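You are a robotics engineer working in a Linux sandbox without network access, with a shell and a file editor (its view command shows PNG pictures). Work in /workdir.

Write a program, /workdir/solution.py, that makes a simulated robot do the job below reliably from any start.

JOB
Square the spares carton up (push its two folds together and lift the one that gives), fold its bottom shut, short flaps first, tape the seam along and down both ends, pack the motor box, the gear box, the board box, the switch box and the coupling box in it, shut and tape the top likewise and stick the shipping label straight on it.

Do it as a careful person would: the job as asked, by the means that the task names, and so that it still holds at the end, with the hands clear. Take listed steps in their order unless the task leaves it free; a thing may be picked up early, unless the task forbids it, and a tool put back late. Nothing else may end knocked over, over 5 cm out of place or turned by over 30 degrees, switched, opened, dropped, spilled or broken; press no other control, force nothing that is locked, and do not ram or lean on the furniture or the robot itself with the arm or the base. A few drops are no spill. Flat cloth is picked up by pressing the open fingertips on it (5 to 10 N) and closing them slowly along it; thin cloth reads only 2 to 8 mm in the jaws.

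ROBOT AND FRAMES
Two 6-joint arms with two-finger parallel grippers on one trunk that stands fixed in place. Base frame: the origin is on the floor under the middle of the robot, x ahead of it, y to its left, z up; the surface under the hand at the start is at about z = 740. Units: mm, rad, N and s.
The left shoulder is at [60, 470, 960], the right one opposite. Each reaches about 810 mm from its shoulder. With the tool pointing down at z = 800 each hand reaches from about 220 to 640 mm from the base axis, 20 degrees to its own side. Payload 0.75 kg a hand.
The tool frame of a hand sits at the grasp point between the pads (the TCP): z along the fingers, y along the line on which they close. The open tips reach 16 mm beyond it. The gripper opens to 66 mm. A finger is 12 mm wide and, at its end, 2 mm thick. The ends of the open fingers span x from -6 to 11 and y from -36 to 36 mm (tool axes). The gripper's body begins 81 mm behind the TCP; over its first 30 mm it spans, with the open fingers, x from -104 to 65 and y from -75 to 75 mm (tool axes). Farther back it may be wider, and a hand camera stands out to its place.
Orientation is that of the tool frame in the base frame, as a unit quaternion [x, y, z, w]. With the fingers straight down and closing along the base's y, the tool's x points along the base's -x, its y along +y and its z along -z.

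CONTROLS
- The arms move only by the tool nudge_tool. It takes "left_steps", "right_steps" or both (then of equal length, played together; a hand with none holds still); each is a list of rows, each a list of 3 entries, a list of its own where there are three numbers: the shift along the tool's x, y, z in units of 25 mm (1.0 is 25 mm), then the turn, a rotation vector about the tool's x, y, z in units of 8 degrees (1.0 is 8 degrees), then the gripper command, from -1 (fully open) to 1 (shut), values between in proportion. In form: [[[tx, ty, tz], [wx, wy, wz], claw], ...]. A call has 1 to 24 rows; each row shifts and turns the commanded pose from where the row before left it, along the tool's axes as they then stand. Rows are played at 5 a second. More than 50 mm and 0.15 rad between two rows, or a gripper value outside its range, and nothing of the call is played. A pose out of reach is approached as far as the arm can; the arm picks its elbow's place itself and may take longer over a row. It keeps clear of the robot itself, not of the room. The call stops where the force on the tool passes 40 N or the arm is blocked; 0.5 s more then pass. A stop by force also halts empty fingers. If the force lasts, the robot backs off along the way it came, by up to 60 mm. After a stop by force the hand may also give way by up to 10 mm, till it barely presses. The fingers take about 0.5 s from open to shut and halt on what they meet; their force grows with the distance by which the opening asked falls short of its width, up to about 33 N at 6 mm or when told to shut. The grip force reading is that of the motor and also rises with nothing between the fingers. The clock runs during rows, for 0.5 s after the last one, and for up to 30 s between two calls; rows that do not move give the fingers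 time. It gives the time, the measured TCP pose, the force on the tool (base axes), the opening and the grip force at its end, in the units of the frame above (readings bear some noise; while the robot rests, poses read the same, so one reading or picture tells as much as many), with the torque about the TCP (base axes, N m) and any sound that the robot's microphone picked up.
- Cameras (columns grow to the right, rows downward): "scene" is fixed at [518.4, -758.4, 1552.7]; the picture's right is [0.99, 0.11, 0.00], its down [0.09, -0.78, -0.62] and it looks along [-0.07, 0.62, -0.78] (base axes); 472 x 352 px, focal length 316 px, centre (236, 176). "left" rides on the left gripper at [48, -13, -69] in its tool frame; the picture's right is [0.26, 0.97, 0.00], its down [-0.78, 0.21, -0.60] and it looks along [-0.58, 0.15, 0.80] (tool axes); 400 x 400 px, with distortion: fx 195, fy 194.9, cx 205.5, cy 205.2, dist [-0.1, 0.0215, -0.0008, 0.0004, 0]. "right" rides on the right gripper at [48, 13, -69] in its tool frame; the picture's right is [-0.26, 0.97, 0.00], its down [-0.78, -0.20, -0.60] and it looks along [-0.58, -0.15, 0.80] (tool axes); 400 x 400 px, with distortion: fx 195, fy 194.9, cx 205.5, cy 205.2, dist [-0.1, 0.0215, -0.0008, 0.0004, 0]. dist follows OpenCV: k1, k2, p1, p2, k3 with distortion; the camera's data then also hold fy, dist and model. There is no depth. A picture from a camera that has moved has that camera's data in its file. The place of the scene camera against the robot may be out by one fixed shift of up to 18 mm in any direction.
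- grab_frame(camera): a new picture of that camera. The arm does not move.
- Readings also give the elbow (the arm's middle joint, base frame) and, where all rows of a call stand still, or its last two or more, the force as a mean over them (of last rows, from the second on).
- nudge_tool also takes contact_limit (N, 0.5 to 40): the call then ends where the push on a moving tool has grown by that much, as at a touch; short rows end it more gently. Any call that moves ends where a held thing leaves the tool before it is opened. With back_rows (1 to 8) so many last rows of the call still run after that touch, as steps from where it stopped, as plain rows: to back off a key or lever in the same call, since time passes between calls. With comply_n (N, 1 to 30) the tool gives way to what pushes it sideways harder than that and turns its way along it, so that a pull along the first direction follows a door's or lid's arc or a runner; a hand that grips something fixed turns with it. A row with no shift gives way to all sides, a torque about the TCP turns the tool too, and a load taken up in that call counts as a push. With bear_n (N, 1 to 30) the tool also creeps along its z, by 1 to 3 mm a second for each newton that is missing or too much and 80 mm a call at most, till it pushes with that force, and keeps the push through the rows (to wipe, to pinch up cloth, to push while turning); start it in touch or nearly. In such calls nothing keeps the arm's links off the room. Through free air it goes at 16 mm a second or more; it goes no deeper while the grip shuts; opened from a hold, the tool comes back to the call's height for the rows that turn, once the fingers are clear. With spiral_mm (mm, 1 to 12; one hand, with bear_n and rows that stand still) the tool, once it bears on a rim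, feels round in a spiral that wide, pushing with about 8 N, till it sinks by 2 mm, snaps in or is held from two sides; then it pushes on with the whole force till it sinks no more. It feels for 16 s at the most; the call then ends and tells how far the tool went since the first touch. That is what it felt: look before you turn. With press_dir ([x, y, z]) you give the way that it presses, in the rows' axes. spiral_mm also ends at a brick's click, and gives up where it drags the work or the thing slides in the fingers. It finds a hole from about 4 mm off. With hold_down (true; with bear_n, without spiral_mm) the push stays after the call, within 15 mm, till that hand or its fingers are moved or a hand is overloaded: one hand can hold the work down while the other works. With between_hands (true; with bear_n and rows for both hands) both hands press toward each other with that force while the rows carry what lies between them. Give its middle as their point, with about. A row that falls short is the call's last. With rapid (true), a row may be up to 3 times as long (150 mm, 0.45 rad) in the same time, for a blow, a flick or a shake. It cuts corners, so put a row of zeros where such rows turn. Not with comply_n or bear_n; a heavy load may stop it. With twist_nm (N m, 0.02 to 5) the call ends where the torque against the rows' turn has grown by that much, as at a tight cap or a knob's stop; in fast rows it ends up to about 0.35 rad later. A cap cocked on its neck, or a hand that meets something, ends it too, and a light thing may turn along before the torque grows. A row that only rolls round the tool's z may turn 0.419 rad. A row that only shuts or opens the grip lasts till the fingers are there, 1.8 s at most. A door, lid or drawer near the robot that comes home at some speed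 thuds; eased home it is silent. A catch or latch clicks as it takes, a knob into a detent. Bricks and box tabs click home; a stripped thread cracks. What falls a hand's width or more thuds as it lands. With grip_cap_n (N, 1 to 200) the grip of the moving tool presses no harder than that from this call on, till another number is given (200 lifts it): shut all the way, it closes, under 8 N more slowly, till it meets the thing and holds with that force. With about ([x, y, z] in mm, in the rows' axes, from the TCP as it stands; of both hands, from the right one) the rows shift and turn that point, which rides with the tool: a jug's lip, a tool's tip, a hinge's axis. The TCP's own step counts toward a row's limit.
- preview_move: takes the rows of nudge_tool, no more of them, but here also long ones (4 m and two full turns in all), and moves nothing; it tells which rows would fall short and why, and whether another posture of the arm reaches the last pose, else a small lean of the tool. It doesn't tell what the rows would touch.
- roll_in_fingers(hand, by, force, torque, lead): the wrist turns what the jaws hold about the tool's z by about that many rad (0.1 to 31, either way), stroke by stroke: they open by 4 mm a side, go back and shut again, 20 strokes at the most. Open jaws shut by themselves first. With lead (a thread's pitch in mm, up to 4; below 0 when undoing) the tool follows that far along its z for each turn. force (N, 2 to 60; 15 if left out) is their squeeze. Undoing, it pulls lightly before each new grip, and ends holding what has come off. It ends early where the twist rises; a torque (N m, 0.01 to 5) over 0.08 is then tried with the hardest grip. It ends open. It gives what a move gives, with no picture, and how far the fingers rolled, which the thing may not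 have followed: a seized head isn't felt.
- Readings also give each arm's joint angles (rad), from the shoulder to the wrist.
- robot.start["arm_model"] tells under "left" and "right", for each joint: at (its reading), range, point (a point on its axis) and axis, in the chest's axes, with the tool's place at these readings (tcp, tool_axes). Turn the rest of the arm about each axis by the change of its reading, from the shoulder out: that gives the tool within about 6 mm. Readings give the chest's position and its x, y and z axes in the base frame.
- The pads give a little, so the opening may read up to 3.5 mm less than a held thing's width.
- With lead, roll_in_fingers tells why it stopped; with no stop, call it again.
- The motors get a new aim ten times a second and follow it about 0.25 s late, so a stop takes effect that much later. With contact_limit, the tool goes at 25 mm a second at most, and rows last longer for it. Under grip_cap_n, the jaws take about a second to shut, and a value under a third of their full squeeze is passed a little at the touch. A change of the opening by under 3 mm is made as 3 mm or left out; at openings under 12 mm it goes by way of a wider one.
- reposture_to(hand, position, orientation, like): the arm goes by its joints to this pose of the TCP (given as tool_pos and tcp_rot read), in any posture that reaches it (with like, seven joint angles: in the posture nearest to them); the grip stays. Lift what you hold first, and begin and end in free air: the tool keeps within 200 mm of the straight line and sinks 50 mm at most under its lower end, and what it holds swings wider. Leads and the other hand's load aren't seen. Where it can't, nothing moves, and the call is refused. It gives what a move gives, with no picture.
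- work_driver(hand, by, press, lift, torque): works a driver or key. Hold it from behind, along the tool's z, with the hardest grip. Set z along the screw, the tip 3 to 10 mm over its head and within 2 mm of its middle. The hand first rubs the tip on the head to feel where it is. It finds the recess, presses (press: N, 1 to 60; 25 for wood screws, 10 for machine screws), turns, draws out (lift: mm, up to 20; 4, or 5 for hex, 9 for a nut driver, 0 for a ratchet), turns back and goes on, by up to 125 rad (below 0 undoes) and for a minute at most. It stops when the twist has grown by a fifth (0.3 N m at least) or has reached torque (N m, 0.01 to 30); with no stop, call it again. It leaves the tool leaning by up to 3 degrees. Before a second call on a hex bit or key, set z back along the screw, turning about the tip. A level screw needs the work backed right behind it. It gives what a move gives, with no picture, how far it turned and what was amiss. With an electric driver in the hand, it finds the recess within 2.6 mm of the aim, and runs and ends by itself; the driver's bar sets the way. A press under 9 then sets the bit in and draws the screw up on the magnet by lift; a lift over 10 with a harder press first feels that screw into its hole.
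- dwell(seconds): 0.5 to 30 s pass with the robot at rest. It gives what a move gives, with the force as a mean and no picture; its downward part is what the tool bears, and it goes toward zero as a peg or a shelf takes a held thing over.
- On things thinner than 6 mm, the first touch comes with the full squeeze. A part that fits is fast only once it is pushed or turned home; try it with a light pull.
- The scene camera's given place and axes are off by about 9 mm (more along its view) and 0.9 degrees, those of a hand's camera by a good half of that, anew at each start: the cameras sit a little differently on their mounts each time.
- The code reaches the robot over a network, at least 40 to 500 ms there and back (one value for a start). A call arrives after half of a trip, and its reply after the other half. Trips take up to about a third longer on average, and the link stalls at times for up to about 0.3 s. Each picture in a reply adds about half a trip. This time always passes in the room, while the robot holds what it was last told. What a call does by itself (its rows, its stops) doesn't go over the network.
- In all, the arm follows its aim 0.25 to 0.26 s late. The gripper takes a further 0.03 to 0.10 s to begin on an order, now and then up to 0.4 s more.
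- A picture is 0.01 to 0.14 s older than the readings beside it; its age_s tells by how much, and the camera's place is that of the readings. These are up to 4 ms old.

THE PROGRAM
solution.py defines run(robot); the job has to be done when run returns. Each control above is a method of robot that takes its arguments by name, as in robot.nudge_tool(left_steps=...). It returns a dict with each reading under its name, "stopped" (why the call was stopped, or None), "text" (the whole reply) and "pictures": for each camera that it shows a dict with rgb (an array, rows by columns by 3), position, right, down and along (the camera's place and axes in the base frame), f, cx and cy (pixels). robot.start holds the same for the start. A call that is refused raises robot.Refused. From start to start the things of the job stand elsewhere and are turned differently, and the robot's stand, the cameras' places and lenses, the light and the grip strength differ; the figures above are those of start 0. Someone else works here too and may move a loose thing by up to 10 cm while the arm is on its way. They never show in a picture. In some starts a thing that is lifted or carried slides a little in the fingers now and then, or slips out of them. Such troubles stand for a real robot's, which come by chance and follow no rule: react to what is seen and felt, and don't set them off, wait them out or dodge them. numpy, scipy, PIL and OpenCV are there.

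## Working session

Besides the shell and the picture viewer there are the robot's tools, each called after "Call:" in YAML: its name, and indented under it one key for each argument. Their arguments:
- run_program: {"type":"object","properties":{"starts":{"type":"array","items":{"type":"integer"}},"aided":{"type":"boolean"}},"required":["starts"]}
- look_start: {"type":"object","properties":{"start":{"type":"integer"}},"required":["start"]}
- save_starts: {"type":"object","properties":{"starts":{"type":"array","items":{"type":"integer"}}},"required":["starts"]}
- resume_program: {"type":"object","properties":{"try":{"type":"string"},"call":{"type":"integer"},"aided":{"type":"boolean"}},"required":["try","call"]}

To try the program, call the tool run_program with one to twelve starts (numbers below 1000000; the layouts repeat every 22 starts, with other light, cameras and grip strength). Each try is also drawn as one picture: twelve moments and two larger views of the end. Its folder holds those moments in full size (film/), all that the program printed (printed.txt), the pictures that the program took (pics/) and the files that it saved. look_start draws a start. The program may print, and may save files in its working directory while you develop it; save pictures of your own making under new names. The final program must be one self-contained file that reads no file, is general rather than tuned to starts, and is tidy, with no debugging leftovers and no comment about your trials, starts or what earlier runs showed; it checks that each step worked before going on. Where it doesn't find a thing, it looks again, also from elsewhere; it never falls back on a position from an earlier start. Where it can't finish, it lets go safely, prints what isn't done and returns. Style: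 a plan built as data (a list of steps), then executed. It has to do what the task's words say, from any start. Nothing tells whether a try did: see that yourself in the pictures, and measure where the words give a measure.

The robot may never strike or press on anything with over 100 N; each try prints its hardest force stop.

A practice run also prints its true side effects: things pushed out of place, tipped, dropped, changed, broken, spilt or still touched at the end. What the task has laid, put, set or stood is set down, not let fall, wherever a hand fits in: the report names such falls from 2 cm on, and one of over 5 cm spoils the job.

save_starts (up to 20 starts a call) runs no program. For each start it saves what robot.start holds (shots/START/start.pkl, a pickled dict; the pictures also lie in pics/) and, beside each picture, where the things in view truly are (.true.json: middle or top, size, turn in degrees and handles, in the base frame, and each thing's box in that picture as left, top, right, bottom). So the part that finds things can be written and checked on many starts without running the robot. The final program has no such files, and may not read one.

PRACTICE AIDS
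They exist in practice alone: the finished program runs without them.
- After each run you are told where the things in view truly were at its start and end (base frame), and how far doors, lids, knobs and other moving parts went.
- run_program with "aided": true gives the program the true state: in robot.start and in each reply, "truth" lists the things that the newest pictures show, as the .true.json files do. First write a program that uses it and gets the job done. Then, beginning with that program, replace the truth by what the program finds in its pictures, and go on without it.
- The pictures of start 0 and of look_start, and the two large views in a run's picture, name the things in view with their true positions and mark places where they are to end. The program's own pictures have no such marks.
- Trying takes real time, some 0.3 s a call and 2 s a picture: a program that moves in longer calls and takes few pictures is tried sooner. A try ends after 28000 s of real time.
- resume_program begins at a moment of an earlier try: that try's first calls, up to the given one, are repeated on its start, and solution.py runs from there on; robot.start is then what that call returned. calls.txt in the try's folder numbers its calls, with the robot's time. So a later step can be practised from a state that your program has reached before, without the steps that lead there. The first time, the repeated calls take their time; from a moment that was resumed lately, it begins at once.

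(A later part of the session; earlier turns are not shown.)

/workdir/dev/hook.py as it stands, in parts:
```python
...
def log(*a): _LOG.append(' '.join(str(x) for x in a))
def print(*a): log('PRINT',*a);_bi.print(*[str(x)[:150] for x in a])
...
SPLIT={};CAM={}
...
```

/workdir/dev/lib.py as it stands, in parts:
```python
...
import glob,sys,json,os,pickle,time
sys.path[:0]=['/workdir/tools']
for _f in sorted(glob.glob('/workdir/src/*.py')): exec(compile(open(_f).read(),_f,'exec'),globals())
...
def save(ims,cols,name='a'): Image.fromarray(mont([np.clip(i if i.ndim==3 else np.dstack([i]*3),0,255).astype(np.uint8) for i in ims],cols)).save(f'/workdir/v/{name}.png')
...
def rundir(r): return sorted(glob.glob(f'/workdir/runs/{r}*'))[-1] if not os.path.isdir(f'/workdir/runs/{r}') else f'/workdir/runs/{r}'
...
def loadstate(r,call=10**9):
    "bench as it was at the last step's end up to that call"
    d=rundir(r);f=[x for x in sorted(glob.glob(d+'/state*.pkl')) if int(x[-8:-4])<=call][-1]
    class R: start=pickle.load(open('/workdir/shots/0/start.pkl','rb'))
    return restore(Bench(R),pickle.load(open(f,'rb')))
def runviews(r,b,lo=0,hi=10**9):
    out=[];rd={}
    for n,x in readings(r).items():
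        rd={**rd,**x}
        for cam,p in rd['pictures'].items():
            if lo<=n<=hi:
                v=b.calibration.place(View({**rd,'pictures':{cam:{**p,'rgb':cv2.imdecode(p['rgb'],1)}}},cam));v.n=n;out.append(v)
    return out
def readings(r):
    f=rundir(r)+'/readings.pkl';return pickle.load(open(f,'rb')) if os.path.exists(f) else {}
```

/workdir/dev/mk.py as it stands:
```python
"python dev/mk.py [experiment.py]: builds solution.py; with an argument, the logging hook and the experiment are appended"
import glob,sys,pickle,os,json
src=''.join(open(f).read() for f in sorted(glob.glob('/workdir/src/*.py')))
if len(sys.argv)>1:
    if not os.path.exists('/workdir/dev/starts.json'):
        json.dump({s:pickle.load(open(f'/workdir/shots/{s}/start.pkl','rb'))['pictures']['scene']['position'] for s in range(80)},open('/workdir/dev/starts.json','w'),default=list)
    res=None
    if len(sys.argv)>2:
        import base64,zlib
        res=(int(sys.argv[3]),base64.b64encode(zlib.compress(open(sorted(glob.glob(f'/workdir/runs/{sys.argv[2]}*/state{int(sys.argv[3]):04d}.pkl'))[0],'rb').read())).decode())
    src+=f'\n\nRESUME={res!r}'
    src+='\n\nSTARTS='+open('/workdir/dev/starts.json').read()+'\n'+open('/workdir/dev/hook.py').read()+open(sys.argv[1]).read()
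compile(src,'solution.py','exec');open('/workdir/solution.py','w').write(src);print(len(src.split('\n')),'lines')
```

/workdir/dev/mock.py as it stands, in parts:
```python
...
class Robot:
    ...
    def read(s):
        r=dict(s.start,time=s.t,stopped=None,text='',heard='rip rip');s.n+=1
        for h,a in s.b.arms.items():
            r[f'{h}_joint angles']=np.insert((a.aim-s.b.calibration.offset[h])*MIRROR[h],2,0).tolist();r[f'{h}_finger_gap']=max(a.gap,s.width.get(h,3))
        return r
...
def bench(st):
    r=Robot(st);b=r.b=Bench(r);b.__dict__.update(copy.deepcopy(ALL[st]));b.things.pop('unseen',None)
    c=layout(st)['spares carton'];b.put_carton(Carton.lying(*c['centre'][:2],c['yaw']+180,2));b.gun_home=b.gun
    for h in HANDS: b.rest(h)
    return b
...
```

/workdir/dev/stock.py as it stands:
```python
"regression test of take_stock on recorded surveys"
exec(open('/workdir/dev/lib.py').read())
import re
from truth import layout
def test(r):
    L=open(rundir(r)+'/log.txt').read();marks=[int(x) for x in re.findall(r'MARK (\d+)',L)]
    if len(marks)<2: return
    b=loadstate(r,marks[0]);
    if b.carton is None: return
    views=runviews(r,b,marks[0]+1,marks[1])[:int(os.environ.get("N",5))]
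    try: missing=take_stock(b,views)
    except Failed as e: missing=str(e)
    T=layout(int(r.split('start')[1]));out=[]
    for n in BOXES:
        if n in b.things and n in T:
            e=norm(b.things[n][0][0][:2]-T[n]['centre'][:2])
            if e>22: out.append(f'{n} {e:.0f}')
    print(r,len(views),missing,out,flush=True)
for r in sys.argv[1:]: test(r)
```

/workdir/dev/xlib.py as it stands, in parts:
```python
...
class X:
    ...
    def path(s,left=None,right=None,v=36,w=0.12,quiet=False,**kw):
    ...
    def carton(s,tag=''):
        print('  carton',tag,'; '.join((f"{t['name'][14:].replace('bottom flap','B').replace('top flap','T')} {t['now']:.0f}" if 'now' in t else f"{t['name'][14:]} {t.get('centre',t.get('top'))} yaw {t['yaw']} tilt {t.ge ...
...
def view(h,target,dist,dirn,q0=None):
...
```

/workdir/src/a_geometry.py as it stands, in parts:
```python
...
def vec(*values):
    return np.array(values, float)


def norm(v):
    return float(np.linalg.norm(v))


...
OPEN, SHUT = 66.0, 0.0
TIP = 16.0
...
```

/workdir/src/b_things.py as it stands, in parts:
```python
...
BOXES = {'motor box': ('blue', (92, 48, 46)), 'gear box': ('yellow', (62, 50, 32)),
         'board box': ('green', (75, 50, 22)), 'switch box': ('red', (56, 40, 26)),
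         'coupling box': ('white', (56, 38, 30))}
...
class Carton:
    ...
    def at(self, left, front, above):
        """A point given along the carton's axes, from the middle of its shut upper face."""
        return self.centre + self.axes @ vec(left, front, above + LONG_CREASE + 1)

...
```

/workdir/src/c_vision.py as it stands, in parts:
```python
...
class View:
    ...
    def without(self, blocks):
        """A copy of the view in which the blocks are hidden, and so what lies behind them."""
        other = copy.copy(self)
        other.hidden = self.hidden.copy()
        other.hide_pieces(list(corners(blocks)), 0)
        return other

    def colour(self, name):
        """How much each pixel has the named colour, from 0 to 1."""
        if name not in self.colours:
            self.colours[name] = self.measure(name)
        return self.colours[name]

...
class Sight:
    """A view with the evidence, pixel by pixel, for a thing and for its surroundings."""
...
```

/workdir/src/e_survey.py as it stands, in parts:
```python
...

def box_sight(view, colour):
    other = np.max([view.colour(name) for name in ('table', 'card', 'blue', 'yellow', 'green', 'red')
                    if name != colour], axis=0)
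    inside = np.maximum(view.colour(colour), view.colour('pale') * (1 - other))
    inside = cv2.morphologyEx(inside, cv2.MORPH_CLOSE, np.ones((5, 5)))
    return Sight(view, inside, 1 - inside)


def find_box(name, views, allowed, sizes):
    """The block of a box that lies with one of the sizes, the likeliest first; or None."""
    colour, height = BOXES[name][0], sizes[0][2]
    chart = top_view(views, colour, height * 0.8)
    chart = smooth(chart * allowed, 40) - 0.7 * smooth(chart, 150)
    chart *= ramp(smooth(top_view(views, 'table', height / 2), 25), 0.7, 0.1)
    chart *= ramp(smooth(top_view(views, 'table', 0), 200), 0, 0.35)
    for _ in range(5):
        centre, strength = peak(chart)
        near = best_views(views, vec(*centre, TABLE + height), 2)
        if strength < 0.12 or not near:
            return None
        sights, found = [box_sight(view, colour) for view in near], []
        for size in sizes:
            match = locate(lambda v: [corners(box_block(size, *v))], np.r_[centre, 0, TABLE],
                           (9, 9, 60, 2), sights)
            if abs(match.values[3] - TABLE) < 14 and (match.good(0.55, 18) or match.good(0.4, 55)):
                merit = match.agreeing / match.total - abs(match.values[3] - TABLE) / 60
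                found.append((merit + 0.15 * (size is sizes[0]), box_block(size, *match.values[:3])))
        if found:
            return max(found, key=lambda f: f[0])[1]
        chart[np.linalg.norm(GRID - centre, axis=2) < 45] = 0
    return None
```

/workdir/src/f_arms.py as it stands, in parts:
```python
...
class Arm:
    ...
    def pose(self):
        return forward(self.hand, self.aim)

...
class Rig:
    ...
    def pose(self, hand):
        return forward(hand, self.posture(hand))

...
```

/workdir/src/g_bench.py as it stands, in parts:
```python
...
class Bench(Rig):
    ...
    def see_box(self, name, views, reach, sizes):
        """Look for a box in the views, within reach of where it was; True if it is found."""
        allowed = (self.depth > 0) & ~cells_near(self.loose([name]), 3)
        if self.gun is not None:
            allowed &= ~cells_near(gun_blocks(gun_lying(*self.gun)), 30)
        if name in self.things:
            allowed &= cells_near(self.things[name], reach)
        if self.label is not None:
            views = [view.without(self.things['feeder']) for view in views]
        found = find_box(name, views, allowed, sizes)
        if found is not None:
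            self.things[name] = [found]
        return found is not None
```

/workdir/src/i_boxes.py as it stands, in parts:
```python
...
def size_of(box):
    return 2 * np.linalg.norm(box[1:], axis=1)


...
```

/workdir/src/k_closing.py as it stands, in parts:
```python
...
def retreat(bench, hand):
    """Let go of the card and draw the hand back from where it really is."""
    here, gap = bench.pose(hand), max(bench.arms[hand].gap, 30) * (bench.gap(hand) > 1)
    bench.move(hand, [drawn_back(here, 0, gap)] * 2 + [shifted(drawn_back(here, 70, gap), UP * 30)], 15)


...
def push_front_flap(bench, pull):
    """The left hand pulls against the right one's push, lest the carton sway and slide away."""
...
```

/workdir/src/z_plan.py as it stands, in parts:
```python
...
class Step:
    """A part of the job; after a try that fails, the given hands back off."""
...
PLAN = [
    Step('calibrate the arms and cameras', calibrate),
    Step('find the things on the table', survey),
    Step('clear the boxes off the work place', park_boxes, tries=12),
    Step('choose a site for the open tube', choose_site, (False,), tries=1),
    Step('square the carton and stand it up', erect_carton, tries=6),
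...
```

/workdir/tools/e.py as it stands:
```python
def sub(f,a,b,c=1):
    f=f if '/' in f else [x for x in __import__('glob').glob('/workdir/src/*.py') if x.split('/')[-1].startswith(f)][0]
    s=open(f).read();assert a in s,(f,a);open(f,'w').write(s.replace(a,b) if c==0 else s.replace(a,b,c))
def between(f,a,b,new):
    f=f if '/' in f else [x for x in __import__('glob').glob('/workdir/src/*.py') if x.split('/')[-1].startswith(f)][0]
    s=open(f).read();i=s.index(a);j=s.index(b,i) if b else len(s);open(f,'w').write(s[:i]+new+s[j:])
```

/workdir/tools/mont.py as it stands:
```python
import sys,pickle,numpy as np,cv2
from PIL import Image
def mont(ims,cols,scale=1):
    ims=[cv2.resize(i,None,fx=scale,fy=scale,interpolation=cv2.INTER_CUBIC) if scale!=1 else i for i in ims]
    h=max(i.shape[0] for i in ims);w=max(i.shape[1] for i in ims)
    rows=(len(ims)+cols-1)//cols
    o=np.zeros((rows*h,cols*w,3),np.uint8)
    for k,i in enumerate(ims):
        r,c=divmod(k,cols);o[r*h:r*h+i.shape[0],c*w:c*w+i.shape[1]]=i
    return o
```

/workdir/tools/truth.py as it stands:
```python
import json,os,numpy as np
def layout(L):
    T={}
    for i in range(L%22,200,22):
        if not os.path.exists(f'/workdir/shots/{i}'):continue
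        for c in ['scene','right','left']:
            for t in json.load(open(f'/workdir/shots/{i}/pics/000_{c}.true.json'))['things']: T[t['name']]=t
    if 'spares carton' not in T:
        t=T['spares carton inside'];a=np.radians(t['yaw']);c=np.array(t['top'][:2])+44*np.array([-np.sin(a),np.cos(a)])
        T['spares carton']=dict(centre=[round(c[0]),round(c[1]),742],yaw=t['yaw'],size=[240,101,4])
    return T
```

View /workdir/v/a.png

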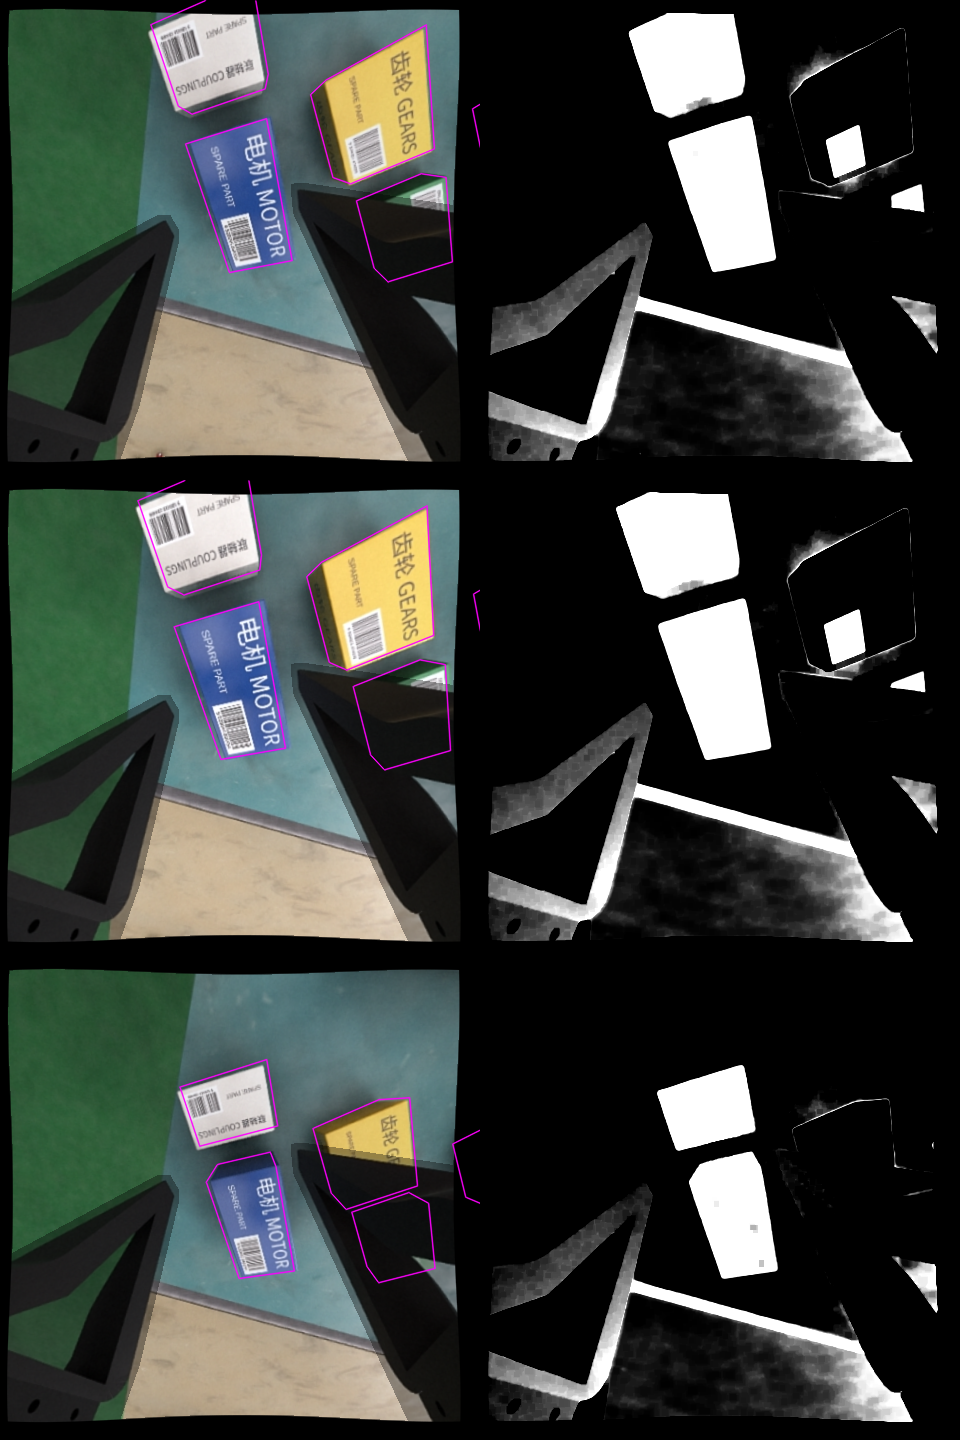

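```bash
cd /workdir; cat > /tmp/ed.py <<'E'
import sys;sys.path.insert(0,'/workdir/tools')
from e import *
between('e_','def box_sight(view, colour):','def find_box(','''def box_sight(view, colour):
    """A box shows by its colour, and by the pale print that this colour surrounds."""
    other = np.max([view.colour(name) for name in ('table', 'card', 'blue', 'yellow', 'green', 'red')
                    if name != colour], axis=0)
    own, printed = view.colour(colour), np.full(other.shape, colour == 'white', np.uint8)
    patches = cv2.dilate((own > 0.5).astype(np.uint8), np.ones((3, 3)))
    for patch in cv2.findContours(patches, cv2.RETR_EXTERNAL, cv2.CHAIN_APPROX_SIMPLE)[0]:
        cv2.fillConvexPoly(printed, cv2.convexHull(patch), 1)
    inside = np.maximum(own, view.colour('pale') * (1 - other) * printed)
    inside = cv2.morphologyEx(inside, cv2.MORPH_CLOSE, np.ones((5, 5)))
    return Sight(view, inside, 1 - inside)


''')
sub('g_','''        if self.label is not None:
            views = [view.without(self.things['feeder']) for view in views]
''','''        others = [part for other in {'feeder', *BOXES} - {name} for part in self.things.get(other, [])]
        if others:
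            views = [view.without(others) for view in views]
''')
sub('k_','''    here, gap = bench.pose(hand), max(bench.arms[hand].gap, 30) * (bench.gap(hand) > 1)
''','''    here, gap = bench.pose(hand), bench.gap(hand)
    gap = np.clip(max(bench.arms[hand].gap, gap + 16), 30, OPEN) * (gap > 1)
''')
E
cat tools/e.py; python /tmp/ed.py; grep -n "def box_sight" -A18 src/e_survey.py | head -30
cat > /tmp/t2.py <<'E'
exec(open('/workdir/dev/lib.py').read())
r='110_start50'
b=loadstate(r,485)
vs=runviews(r,b,486,502)
for v in vs:
    b=loadstate(r,485)
    ok=b.see_box('motor box',[v],60,[size_of(b.things['motor box'][0])]);print(v.n,ok,b.things['motor box'][0][0])
E
python /tmp/t2.py
```

```text
def sub(f,a,b,c=1):
    f=f if '/' in f else [x for x in __import__('glob').glob('/workdir/src/*.py') if x.split('/')[-1].startswith(f)][0]
    s=open(f).read();assert a in s,(f,a);open(f,'w').write(s.replace(a,b) if c==0 else s.replace(a,b,c))
def between(f,a,b,new):
    f=f if '/' in f else [x for x in __import__('glob').glob('/workdir/src/*.py') if x.split('/')[-1].startswith(f)][0]
    s=open(f).read();i=s.index(a);j=s.index(b,i) if b else len(s);open(f,'w').write(s[:i]+new+s[j:])
129:def box_sight(view, colour):
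130-    """A box shows by its colour, and by the pale print that this colour surrounds."""
131-    other = np.max([view.colour(name) for name in ('table', 'card', 'blue', 'yellow', 'green', 'red')
132-                    if name != colour], axis=0)
133-    own, printed = view.colour(colour), np.full(other.shape, colour == 'white', np.uint8)
134-    patches = cv2.dilate((own > 0.5).astype(np.uint8), np.ones((3, 3)))
135-    for patch in cv2.findContours(patches, cv2.RETR_EXTERNAL, cv2.CHAIN_APPROX_SIMPLE)[0]:
136-        cv2.fillConvexPoly(printed, cv2.convexHull(patch), 1)
137-    inside = np.maximum(own, view.colour('pale') * (1 - other) * printed)
138-    inside = cv2.morphologyEx(inside, cv2.MORPH_CLOSE, np.ones((5, 5)))
139-    return Sight(view, inside, 1 - inside)
140-
141-
142-def find_box(name, views, allowed, sizes):
143-    """The block of a box that lies with one of the sizes, the likeliest first; or None."""
144-    colour, height = BOXES[name][0], sizes[0][2]
145-    chart = top_view(views, colour, height * 0.8)
146-    chart = smooth(chart * allowed, 40) - 0.7 * smooth(chart, 150)
147-    chart *= ramp(smooth(top_view(views, 'table', height / 2), 25), 0.7, 0.1)
487 True [ 346.9 -913.1  763. ]
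489 True [ 347.8 -912.9  763. ]
493 True [ 347.1 -913.2  763. ]
496 True [ 347.8 -912.9  763. ]
499 True [ 346.4 -913.2  763. ]
501 True [ 346.9 -914.   763. ]
```

```bash
cd /workdir; cat > dev/lineup.py <<'E'
"regression test of see_box on recorded line-up pictures"
exec(open('/workdir/dev/lib.py').read())
import re
for r in sys.argv[1:]:
    L=open(rundir(r)+'/log.txt').read();R=readings(r);out=[]
    for name,call in re.findall(r"== pack the (\w+ box) .* call (\d+)",L):
        call=int(call);b=loadstate(r,call)
        vs=[v for v in runviews(r,b,call+1,call+9) if v.camera=='right'][:2]
        for v in vs:
            T={t['name']:t for t in R[v.n].get('truth',[])}
            if name not in T: continue
            b=loadstate(r,call);old=b.things[name][0][0]
            ok=b.see_box(name,[v],60,[size_of(b.things[name][0])])
            out.append(f"{name[0]}{norm(b.things[name][0][0][:2]-T[name]['centre'][:2]):.0f}"+('' if ok else f"X({norm(old[:2]-T[name]['centre'][:2]):.0f})"))
    print(r,*out,flush=True)
E
(python dev/lineup.py $(ls runs | grep -E '^(108|109|110)_') > /tmp/lineup.txt 2>&1 &) ; N=6 python dev/stock.py $(ls runs | grep -E '^(110)_') 2>&1 | tail -14; cat /tmp/lineup.txt
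```

```text
110_start42 6 [] []
110_start43 6 [] []
110_start45 6 ['motor box'] []
110_start47 6 [] []
110_start48 6 [] []
110_start49 6 [] []
110_start50 6 [] []
110_start51 6 [] []
110_start52 6 ['coupling box'] []
110_start53 6 [] []
110_start54 6 [] []
110_start55 6 ['feeder'] []
108_start22
108_start25
108_start27 m1 m1 g1 g0 b1 b1 s1 s2 c1 c1
108_start28
108_start29 m4 m4 g3 g3 b3 b3 s4 s4 c3 c3
108_start31 m5 m5 g5 g5 b5 b4 s5 s6 c7 c7
108_start33
108_start35 m1 m1 g2 g1 b1 b1 s2 s1 c2 c1
108_start36 m3 m2 g1 g1 b2 b2 s3 s3 c2 c3
108_start37 m9 m9 g10 g9 b9 b10 s10 s9 c10 c10
108_start39 m7 m7 g6 g6 b6 b5 s6 s6 c6 c6
```

```bash
cd /workdir; cat > /tmp/t3.py <<'E'
exec(open('/workdir/dev/lib.py').read())
import re
for r in ['110_start45','110_start52','110_start55','110_start47','110_start42']:
    L=open(rundir(r)+'/log.txt').read();marks=[int(x) for x in re.findall(r'MARK (\d+)',L)]
    R=readings(r);print(r,sum(1 for n,x in R.items() if marks[0]<n<=marks[1] and x['pictures']))
E
python /tmp/t3.py; cat /tmp/lineup.txt | tail -n +12; grep -n "front_flap\|see \|snap" runs/110_start49*/log.txt | sed -n 1,60p | cut -c1-330 | tail -22
```

```text
110_start45 7
110_start52 7
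110_start55 7
110_start47 29
110_start42 7
108_start46 m4 m4 g3 g4 b3 b4 s5 s5 c3 c4
109_start25 m3 m3 g4 g2 b4 b3 s2 s3 c4 c3
109_start26 m2 m2 g4 g4 b2 b1 s2 s2 c1 c1
109_start28 m7 m3 g3 g3 b3 b2 s3 s3 c4 c4
109_start30
109_start31
109_start32 m7 m7 g7 g8 b6 b8 s8 s8 c9 c9
109_start33 m9 m9 g10 g10 b9 b9 s11 s11 c10 c11
109_start34
109_start38
197:    snap 271:  [380, -240, 876] y-51.0 t90; backB 68; backT 2; backW 92; frontB -6; leftB 100; leftW 88; rightB 98; rightW 88
199:    snap 273:  [384, -237, 876] y-51.0 t90; backB 90; backT 6; backW 92; frontB -6; frontT -5; leftB 90; leftW 88; rightB 104; rightW 88
201:    snap 275:  [384, -237, 876] y-51.0 t90; backB 90; backT 5; backW 91; frontB -6; frontT -4; leftB 90; leftW 89; rightB 106; rightW 89
203:    snap 277:  [385, -236, 876] y-51.0 t90; backB 90; backT 5; backW 91; frontB -6; frontT -5; leftB 90; leftW 88; rightW 88
204:  #278 see [ 448.5 -193.3  129.4   90. ] -> [ 447.3 -186.4  128.5   90. ] front [ 379.3 -240.6  877.5] | truth  [385, -236, 876] y-51.0 t90; backB 90; backT 5; backW 91; frontB -6; frontT -5; leftB 90; leftW 89; rightW 89
207:    snap 279:  [385, -236, 876] y-51.0 t90; backB 90; backT 5; backW 91; frontB -6; frontT -5; leftB 90; leftW 89; rightW 89
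209:#281 t594 push_front_flap:2296 | r lag(2,0,-1) r0 g0.0 F(0,0,0) est(0,0,1) rd4
210:#282 t600 push_front_flap:2298 | l lag(14,13,-5) r2 g0.0 F(0,0,-13) est(2,-8,-13) rd12 | r lag(0,-9,-14) r2 g0.0 F(0,0,-11) est(1,4,-5) rd14
211:#283 t601 fold_front_flap:2309 | l lag(14,13,-5) r2 g0.0 F(0,0,-13) est(2,-8,-13) rd12
213:#285 t605 fold_front_flap:2311 | r lag(3,0,-1) r0 g0.0 F(0,0,0) est(-1,-1,0) rd6
214:  #286 see [ 447.3 -186.4  128.5   25. ] -> [ 496.  -156.7  144.5    2.3] front [ 445.4 -227.5  877.5] | truth  [446, -223, 879] y-35.0 t91; backB 90; backT 17; backW 92; frontB 4; frontT -2; leftB 90; leftT 3; leftW 88; rightB 90; rightW 88
215:#287 t608 fold_front_flap:2315 | l lag(-14,-7,-4) r2 g0.0 F(0,0,-13) est(6,-4,-12) rd15
216:#289 t612 push_front_flap:2296 | r lag(3,-1,-1) r0 g0.0 F(0,0,0) est(-1,0,1) rd4
217:#290 t618 push_front_flap:2298 | l lag(5,6,-3) r1 g0.0 F(0,0,-13) est(3,-6,-13) rd16 | r lag(13,-19,-5) r2 g0.0 F(0,0,-11) est(-1,7,-11) rd20
218:#291 t619 fold_front_flap:2319 | r lag(13,-19,-5) r2 g0.0 F(0,0,-5) est(-1,6,-5) rd16
219:#292 t621 fold_front_flap:2320 | l lag(6,3,-8) r1 g60.1 F(0,0,-15) est(0,-1,-12) rd19
220:#293 t623 fold_front_flap:2321 | r lag(5,-8,-4) r1 g0.0 F(0,0,0) est(1,3,1) rd4
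221:#294 t624 fold_front_flap:2322 | r lag(2,0,-1) r0 g0.0 F(0,0,0) est(-1,0,0) rd5
222:  #295 see [ 496.  -156.7  144.5   90. ] -> [ 552.1 -105.2  172.8   89.9] front [ 541.3 -191.5  877.5] | truth  [534, -186, 878] y-7.0 t91; backB 90; backT 18; backW 92; frontB 4; leftB 90; leftT 3; leftW 88
225:    snap 296:  [534, -186, 878] y-7.0 t91; backB 90; backT 18; backW 92; frontB 4; leftB 90; leftT 3; leftW 88
235:    snap 306:  [536, -187, 876] y-7.0 t91; backB 90; backT 18; backW 92; frontB 4; leftB 90; leftT 3; leftW 88
242:    snap 309:  [534, -199, 876] y-6.0 t90
```

```bash
cd /workdir; N=7 python dev/stock.py 110_start45 110_start52 110_start55 110_start47 2>&1 | tail -14; cat /tmp/lineup.txt | tail -n +22
```

```text
110_start45 7 [] []
110_start52 7 [] []
110_start55 7 [] []
110_start47 7 ['feeder'] []
109_start40 m5 m5 g6 g6 b6 b6 s6 s6 c5 c5
109_start41 m17 m17 g18 g18 b20 b20 s18 s18 c19 c19
109_start44
110_start42 m4 m4 g4 g3 b3 b4 s3 s3 c4 c3
110_start43 m0 m1 g1 g1 b0 b1 s2 s1 c1 c1
110_start45
110_start47
110_start48 m4 m4 g6 g6 b6 b6 s5 s5 c5 c4
110_start49
110_start50 m3 m4
110_start51 m3 m4 g4 g4 b4 b4 s4 s4 c3 c3
110_start52 m8 m8 g9 g9 b8 b7 s8 s8 c9 c9
110_start53 m5 m4 g5 g6 b5 b4 s5 s6 c7 c7
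110_start54
110_start55
```

```bash
cd /workdir; ls -t dev/*.py | head -8; f=$(ls -t dev/x*.py | grep -v x13 | head -2); for x in $f; do echo "## $x"; cat $x; done; sed -n 275,283p runs/110_start49*/calls.txt | cut -c1-200
```

```text
dev/lineup.py
dev/stock.py
dev/x16.py
dev/mock.py
dev/x13.py
dev/x15.py
dev/x14.py
dev/x12.py
## dev/x16.py
SPLIT['fold_front_flap']=1
def back_off(b): pass
PLAN[:]=[Step('front',fold_front_flap,tries=1)]
_snap0=snap
def snap(s,what='spares',camera='scene'):
    _snap0(s);log('      L',(s.pose('left')[0]-s.carton.at(0,0,0))@s.carton.axes,'R',(s.pose('right')[0]-s.carton.at(0,0,0))@s.carton.axes,vec(*s.reading['right_contact_force'])@s.carton.axes)
CAM['right']='right'
## dev/x15.py
_perform1=perform
def perform(bench,step):
    n=bench.heard.count('rip');ok=_perform1(bench,step)
    if step.action.__name__.startswith('tape'): log('   RIPS',bench.heard.count('rip')-n,'aside',bench.gun_aside,'grip',bench.gun_grip)
    if not ok or step.action.__name__ not in('park_box','choose_site','pack_box'): snap(bench)
    if step.action.__name__ in('pack_box','park_box'): log('   boxes',_truth(bench.robot.last,' box'))
    if ok and step.action is return_gun:
        try:
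            c=bench.carton;bench.peek(c.at(100,0,0),150,'left',c.axes[:,0]);log('   TAPEPIC',_N[0]);bench.rest('left');mark(bench)
        except Failed as e: log('no tape pic',e)
    return ok
_sl=see_laid_label
def see_laid_label(b):
    g=b.label;_sl(b);t=_TRUTH.get('shipping label');t and log(f'  #{_N[0]} label',g,'->',b.label,'truth',t['centre'],t['yaw']+90,t['foot_top_z'])
_lay=plan_label
def plan_label(b,P,m):
    p=_lay(b,P,m)
    if b is _B[0]: log('   plan_label',m,p and p[:2])
    return p
def _open(bench):
    x=bench.robot.grab_frame(camera='scene');T={t['name']:t.get('now') for t in x['truth']}
    for k,f in(('left wall',lambda a:a),('right wall',lambda a:a),('back wall',lambda a:180-a)):
        if T.get('spares carton '+k) is not None: return f(T['spares carton '+k])
def trial(bench):
    see_lying(bench);slide_carton(bench)
    for hand, way in squaring_ways(bench.carton).items():
        bench.make_way(hand, way);bench.enter(hand, way)
    V=dict(A=(0,0),B=(20,0),C=(0,26),D=(20,26),E=(35,26),F=(-20,26),G=(20,21),H=(20,31))
    names=list(V);names=names[START%8:]+names[:START%8]
    for name in names:
        if see_lying(bench,())>25: raise Failed('moved')
        roll,g=V[name];carton=bench.carton;left,yaw=carton.axes[:,0],carton.yaw;origin=vec(*lying_place(carton)[:2],TABLE);n=len(_LOG)
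        lean,gap,below,sunk=(20,g,0,-4) if g else (-4,SHUT,7,0)
        def stop(clear,above,force):
            axes=axes_zy(heading(yaw+180,50),left)@yawed(roll);point=origin+left*(LENGTH/2+BOARD+clear)+UP*above
            return point-axes@vec(3,0,TIP),axes,SHUT,-left*force-UP*min(force,3)
        def lift(opening,clear,above,force):
            axes=axes_zy(heading(yaw,90-lean),left)
            point=origin-left*(LENGTH/2+WIDTH*cos(opening)+clear)+UP*(BOARD+WIDTH*sin(opening)-below+above)
            return point-axes@vec(0,gap/2+2,TIP),axes,gap,left*force
        W={'left':[stop(14,12,0),stop(11,-1,0),stop(2,-1,.5),stop(0,-1,3),stop(0,-1,3),stop(0,-1,4.5),stop(0,-1,6),stop(0,-1,7.5),stop(0,-1,9),stop(0,-1,3),stop(0,-1,3)],
           'right':[lift(2,14,12,0),lift(2,12,sunk,0),lift(2,2,sunk,0),lift(2,0,sunk,6),lift(8,0,0,6),lift(8,0,0,9),lift(8,0,0,12),lift(8,0,0,15),lift(8,0,0,18),lift(8,0,0,6),lift(2,0,0,6)]}
        go=lambda s,k:bench.together({h:w[s] for h,w in W.items()},k);out=[]
        try:
            go(np.s_[:1],15);go(np.s_[1:5],4);out.append(round(_open(bench),1))
            for i in(5,6,7,8):
                if out[-1]>5 or bench.lag('right')@left>20: break
                go(np.s_[i:i+1],4);out.append(round(_open(bench),1))
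            lags=[bench.lag(h).round() for h in HANDS];gp=bench.gap('right')
            if bench.lag('right')@left>20:
                bench.together({h:[shifted(W[h][4][:3],UP*25),shifted(W[h][0],UP*25)] for h in HANDS},10)
            else: go(np.s_[9:],8);go(np.s_[2::-1],8)
            del _LOG[n:];log('TRIAL',name,START,out,*lags,gp)
        except Failed as e: log('TRIAL',name,START,'failed',e)
    for h in HANDS: bench.shift(h,UP*60)
def experiment(start):
    i=[s.action for s in PLAN].index(erect_carton);PLAN.insert(i,Step('trial',trial,tries=2))
SNAP|={'flare_long_flaps','fold_left_flap','go'}
275 584.8 s grab_frame
276 587.6 s nudge_tool
277 588.0 s grab_frame
278 588.7 s grab_frame
279 589.6 s grab_frame
280 592.7 s nudge_tool
281 594.4 s nudge_tool
282 599.8 s nudge_tool
283 600.9 s nudge_tool
```

```bash
cd /workdir; cat > dev/x17.py <<'E'
SPLIT['push_front_flap']=1
def back_off(b): pass
def give_up(*a): pass
def one(b): log('RESULT',push_front_flap(b,4.5))
PLAN[:]=[Step('front',one,tries=1)]
_snap0=snap
def tip(s,h): p,a=s.pose(h);return (p+a[:,2]*TIP-s.carton.at(0,0,0))@s.carton.axes
def snap(s,what='spares',camera='scene'):
    _snap0(s);log('      L',tip(s,'left'),'R',tip(s,'right'),vec(*s.reading['right_contact_force'])@s.carton.axes)
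CAM['right']='right'
E
python dev/mk.py dev/x17.py 110_start49 278
```

```text
3180 lines
```

Call:
resume_program:
  try: "110_start49"
  call: 279
  aided: true

```text
start 49: the program ran to its end; ended at 621 s after 31 calls; force stops 0; side effects: sc carton back bottom is still touched; sc carton front bottom is still touched; picture: runs/111_start49/film.png
truly, at the start (base frame, mm): spares carton middle [447.0, -242.0, 742.0], turned -106.0 degrees; motor box middle [378.0, 45.0, 763.0], turned 163.0 degrees; spares carton inside top [404.0, -229.0, 828.0], turned -106.0 degrees; gear box middle [393.0, 168.0, 756.0], turned 165.0 degrees; board box middle [503.0, 128.0, 751.0], turned -76.0 degrees; switch box middle [461.0, -64.0, 753.0], turned 88.0 degrees; coupling box middle [549.0, -55.0, 755.0], turned -88.0 degrees; shipping label middle [633.0, 84.0, 815.0], turned -108.0 degrees; spares carton left bottom flap middle [370.0, -183.0, 749.0], turned to 0.0 degrees (shut 90.0, open 0.0); spares carton front bottom flap middle [357.0, -216.0, 742.0], turned to 0.0 degrees (shut 90.0, open 0.0); spares carton left wall middle [457.0, -208.0, 749.0], turned to 2.0 degrees (shut 90.0, open 0.0); spares carton back bottom flap middle [309.0, -379.0, 752.0], turned to 0.0 degrees (shut 90.0, open 0.0); spares carton left top flap middle [543.0, -233.0, 749.0], turned to 0.0 degrees (shut 90.0, open 0.0); spares carton back wall middle [400.0, -405.0, 752.0], turned to 178.0 degrees (shut 90.0, open 0.0); spares carton front top flap middle [537.0, -268.0, 742.0], turned to 0.0 degrees (shut 90.0, open 0.0); spares carton right bottom flap middle [303.0, -414.0, 745.0], turned to -0.0 degrees (shut 90.0, open 0.0)
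truly, at the end (base frame, mm): spares carton middle [444.0, -221.0, 879.0], turned -35.0 degrees; motor box middle [315.0, -896.0, 763.0], turned 121.0 degrees; gear box middle [509.0, -762.0, 756.0], turned 147.0 degrees; board box middle [449.0, -851.0, 751.0], turned -44.0 degrees; switch box middle [299.0, -791.0, 753.0], turned 127.0 degrees; shipping label middle [633.0, 84.0, 815.0], turned -108.0 degrees; spares carton left bottom flap middle [432.0, -106.0, 922.0], turned to 90.0 degrees (shut 90.0, open 0.0); spares carton front bottom flap middle [448.0, -213.0, 972.0], turned to 9.2 degrees (shut 90.0, open 0.0); spares carton back bottom flap middle [525.0, -117.0, 926.0], turned to 90.3 degrees (shut 90.0, open 0.0); spares carton left wall middle [398.0, -81.0, 874.0], turned to 87.7 degrees (shut 90.0, open 0.0); spares carton front top flap middle [444.0, -225.0, 785.0], turned to -1.6 degrees (shut 90.0, open 0.0); spares carton right bottom flap middle [562.0, -195.0, 925.0], turned to 90.0 degrees (shut 90.0, open 0.0); spares carton left top flap middle [400.0, -85.0, 784.0], turned to 2.7 degrees (shut 90.0, open 0.0); spares carton right wall middle [597.0, -223.0, 879.0], turned to 87.7 degrees (shut 90.0, open 0.0); spares carton right top flap middle [597.0, -226.0, 789.0], turned to -0.1 degrees (shut 90.0, open 0.0); label feeder middle [658.0, 76.0, 777.0], turned -108.0 degrees
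truly, parts that move: spares carton left bottom flap turns from 90 (shut) to 0 (open) degrees: 0 at the start, -1.5 to 100.1 on the way, 90 at the end; spares carton front bottom flap turns from 90 (shut) to 0 (open) degrees: 0 at the start, -7.3 to 20.9 on the way, 9.2 at the end; spares carton left wall turns from 90 (shut) to 0 (open) degrees: 2 at the start, 2 to 129.8 on the way, 87.7 at the end; spares carton back bottom flap turns from 90 (shut) to 0 (open) degrees: 0 at the start, -8.5 to 90.3 on the way, 90.3 at the end; spares carton left top flap turns from 90 (shut) to 0 (open) degrees: 0 at the start, -0.9 to 2.7 on the way, 2.7 at the end; spares carton back wall turns from 90 (shut) to 0 (open) degrees: 178 at the start, 50.2 to 178 on the way, 92.3 at the end; spares carton front top flap turns from 90 (shut) to 0 (open) degrees: 0 at the start, -4.7 to 1.4 on the way, -1.6 at the end; spares carton right bottom flap turns from 90 (shut) to 0 (open) degrees: -0 at the start, -0.6 to 113 on the way, 90 at the end
done
```

```bash
cd /workdir; cut -c1-260 runs/111_start49/log.txt; ls runs/111_start49/pics | tail -30
```

```text
START 49
resumed; lags [array([-6. , -2.4, -3.4]), array([ 2.6, -0.7, -0.7])]
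== front () call 278 t590
#280 t594 push_front_flap:2303 | r lag(2,1,0) r1 g0.0 F(0,0,0) est(1,0,1) rd5
    snap 281:  [385, -236, 876] y-51.0 t90; backB 90; backT 5; backW 91; frontB -6; leftB 90; leftW 89; rightB 90; rightW 89
      L [ 60.4 -26.8   4.7] R [ 14.7 121.4  57.9] [-0.5 -1.   4.8]
#283 t597 push_front_flap:2305 | l lag(-12,-6,-2) r2 g0.0 F(-1,-1,-13) est(4,-6,-12) rd22 | r lag(2,0,-1) r0 g0.0 F(0,0,0) est(-1,-1,1) rd8
    snap 284:  [380, -234, 880] y-51.0 t90; backB 90; frontB -6; frontT -4; leftB 90; leftW 89; rightB 90; rightW 89
      L [ 66.6 -24.4   4.6] R [ 16.7 101.6  66.8] [ 1.6  7.5 -3. ]
#286 t600 push_front_flap:2305 | l lag(-13,-7,-2) r2 g0.0 F(-3,-2,-13) est(2,-6,-13) rd20 | r lag(3,-1,-2) r0 g0.0 F(2,1,-1) est(1,1,1) rd10
    snap 287:  [380, -235, 880] y-51.0 t90; backB 90; backT 4; backW 91; leftB 90; leftW 89; rightB 90; rightW 89
      L [ 67.  -23.1   4.7] R [17.1 87.4 68.2] [ 0.5 10.2 -0.2]
#289 t603 push_front_flap:2305 | l lag(-11,-6,-2) r2 g0.0 F(-4,-3,-13) est(1,-6,-13) rd14 | r lag(2,-1,-3) r0 g0.0 F(2,1,-2) est(1,2,0) rd12
    snap 290:  [381, -234, 880] y-51.0 t90; backB 90; backT 4; frontB 13; frontT -4; leftB 90; leftW 89; rightB 90; rightW 89
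      L [ 66.7 -24.8   4.7] R [17.2 69.9 66. ] [ 0.4 12.4  0.1]
#292 t606 push_front_flap:2305 | l lag(-1,1,-2) r1 g0.0 F(-4,-3,-13) est(0,-8,-13) rd15 | r lag(2,-2,-4) r1 g0.0 F(2,1,-2) est(1,2,0) rd15
    snap 293:  [393, -228, 880] y-49.0 t90; backB 90; backT 10; frontB 17; frontT -4; leftB 90; leftW 89; rightB 90; rightW 89
      L [ 65.7 -36.7   4.4] R [16.8 55.6 54.6] [ 0.9 15.1  1.2]
#295 t609 push_front_flap:2305 | l lag(2,5,-4) r1 g0.0 F(-3,-3,-13) est(0,-9,-12) rd16 | r lag(2,-3,-5) r1 g0.0 F(1,1,-3) est(2,3,-1) rd16
    snap 296:  [406, -226, 878] y-47.0 t91; backB 90; frontB 21; frontT -4; leftB 90; leftW 88; rightB 90; rightW 88
      L [ 66.1 -42.    2.3] R [15.9 44.2 41.2] [ 0.1 15.2  4.1]
#298 t612 push_front_flap:2305 | l lag(8,8,-5) r1 g0.0 F(-2,-2,-13) est(-1,-7,-12) rd21 | r lag(3,-5,-6) r1 g0.0 F(1,1,-4) est(2,4,-1) rd13
    snap 299:  [424, -224, 877] y-43.0 t91; backB 90; frontB 19; frontT -3; leftB 90; leftW 88; rightB 90; rightW 88
      L [ 65.2 -48.7   2. ] R [13.7 37.6 25.2] [-1.  11.4  5.4]
#301 t615 push_front_flap:2305 | l lag(13,12,-5) r2 g0.0 F(-1,-1,-13) est(1,-8,-13) rd17 | r lag(2,-8,-9) r2 g0.0 F(1,0,-5) est(2,5,-1) rd10
    snap 302:  [442, -221, 878] y-36.0 t91; backB 90; backW 92; frontB 11; frontT -2; leftB 90; leftT 3; leftW 88; rightB 90; rightW 88
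      L [ 65.3 -54.5   2.2] R [12.3 35.   7.2] [-3.7  6.   6.8]
#304 t617 push_front_flap:2305 | l lag(14,13,-4) r2 g0.0 F(0,0,-13) est(2,-8,-13) rd13 | r lag(-1,-8,-12) r2 g0.0 F(0,0,-5) est(1,4,-1) rd9
    snap 305:  [444, -221, 879] y-35.0 t91; backB 90; frontB 8; frontT -2; leftB 90; leftT 3; leftW 88; rightB 90; rightW 88
      L [ 65.3 -55.8   2.4] R [ 13.7  36.9 -10.1] [-3.2  4.8  6.4]
#307 t620 push_front_flap:2305 | l lag(13,12,-5) r2 g0.0 F(0,0,-13) est(1,-7,-12) rd18 | r lag(-2,-8,-19) r3 g0.0 F(0,0,-11) est(0,2,-2) rd6
    snap 308:  [444, -221, 879] y-35.0 t91; backB 90; frontB 9; frontT -2; leftB 90; leftT 3; leftW 88; rightB 90; rightW 88
      L [ 65.3 -55.4   1.4] R [ 14.9  37.8 -17. ] [-2.7  0.3  5.2]
RESULT False
   cpu 0 site [ 447.2 -193.9  129.1]
MARK 309
PRINT done
336_right.json
336_right.png
338_scene.json
338_scene.png
339_right.json
339_right.png
341_scene.json
341_scene.png
342_right.json
342_right.png
344_scene.json
344_scene.png
345_right.json
345_right.png
347_scene.json
347_scene.png
348_right.json
348_right.png
350_scene.json
350_scene.png
351_right.json
351_right.png
353_scene.json
353_scene.png
354_right.json
354_right.png
356_scene.json
356_scene.png
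357_right.json
357_right.png
```

```bash
cd /workdir; python - <<'E'
exec(open('/workdir/dev/lib.py').read())
d='/workdir/runs/111_start49/pics/'
fs=sorted(glob.glob(d+'*_right.png'))[-9:];ss=sorted(glob.glob(d+'*_scene.png'))[-10:]
ims=[cv2.resize(np.array(Image.open(f).convert('RGB')),(480,480),interpolation=cv2.INTER_CUBIC) for f in fs[2:5]]
ims+=[cv2.resize(np.array(Image.open(f).convert('RGB'))[40:200,130:290],(480,480),interpolation=cv2.INTER_CUBIC) for f in ss[3:6]]
save(ims,3)
E
```

```text
(no output)
```

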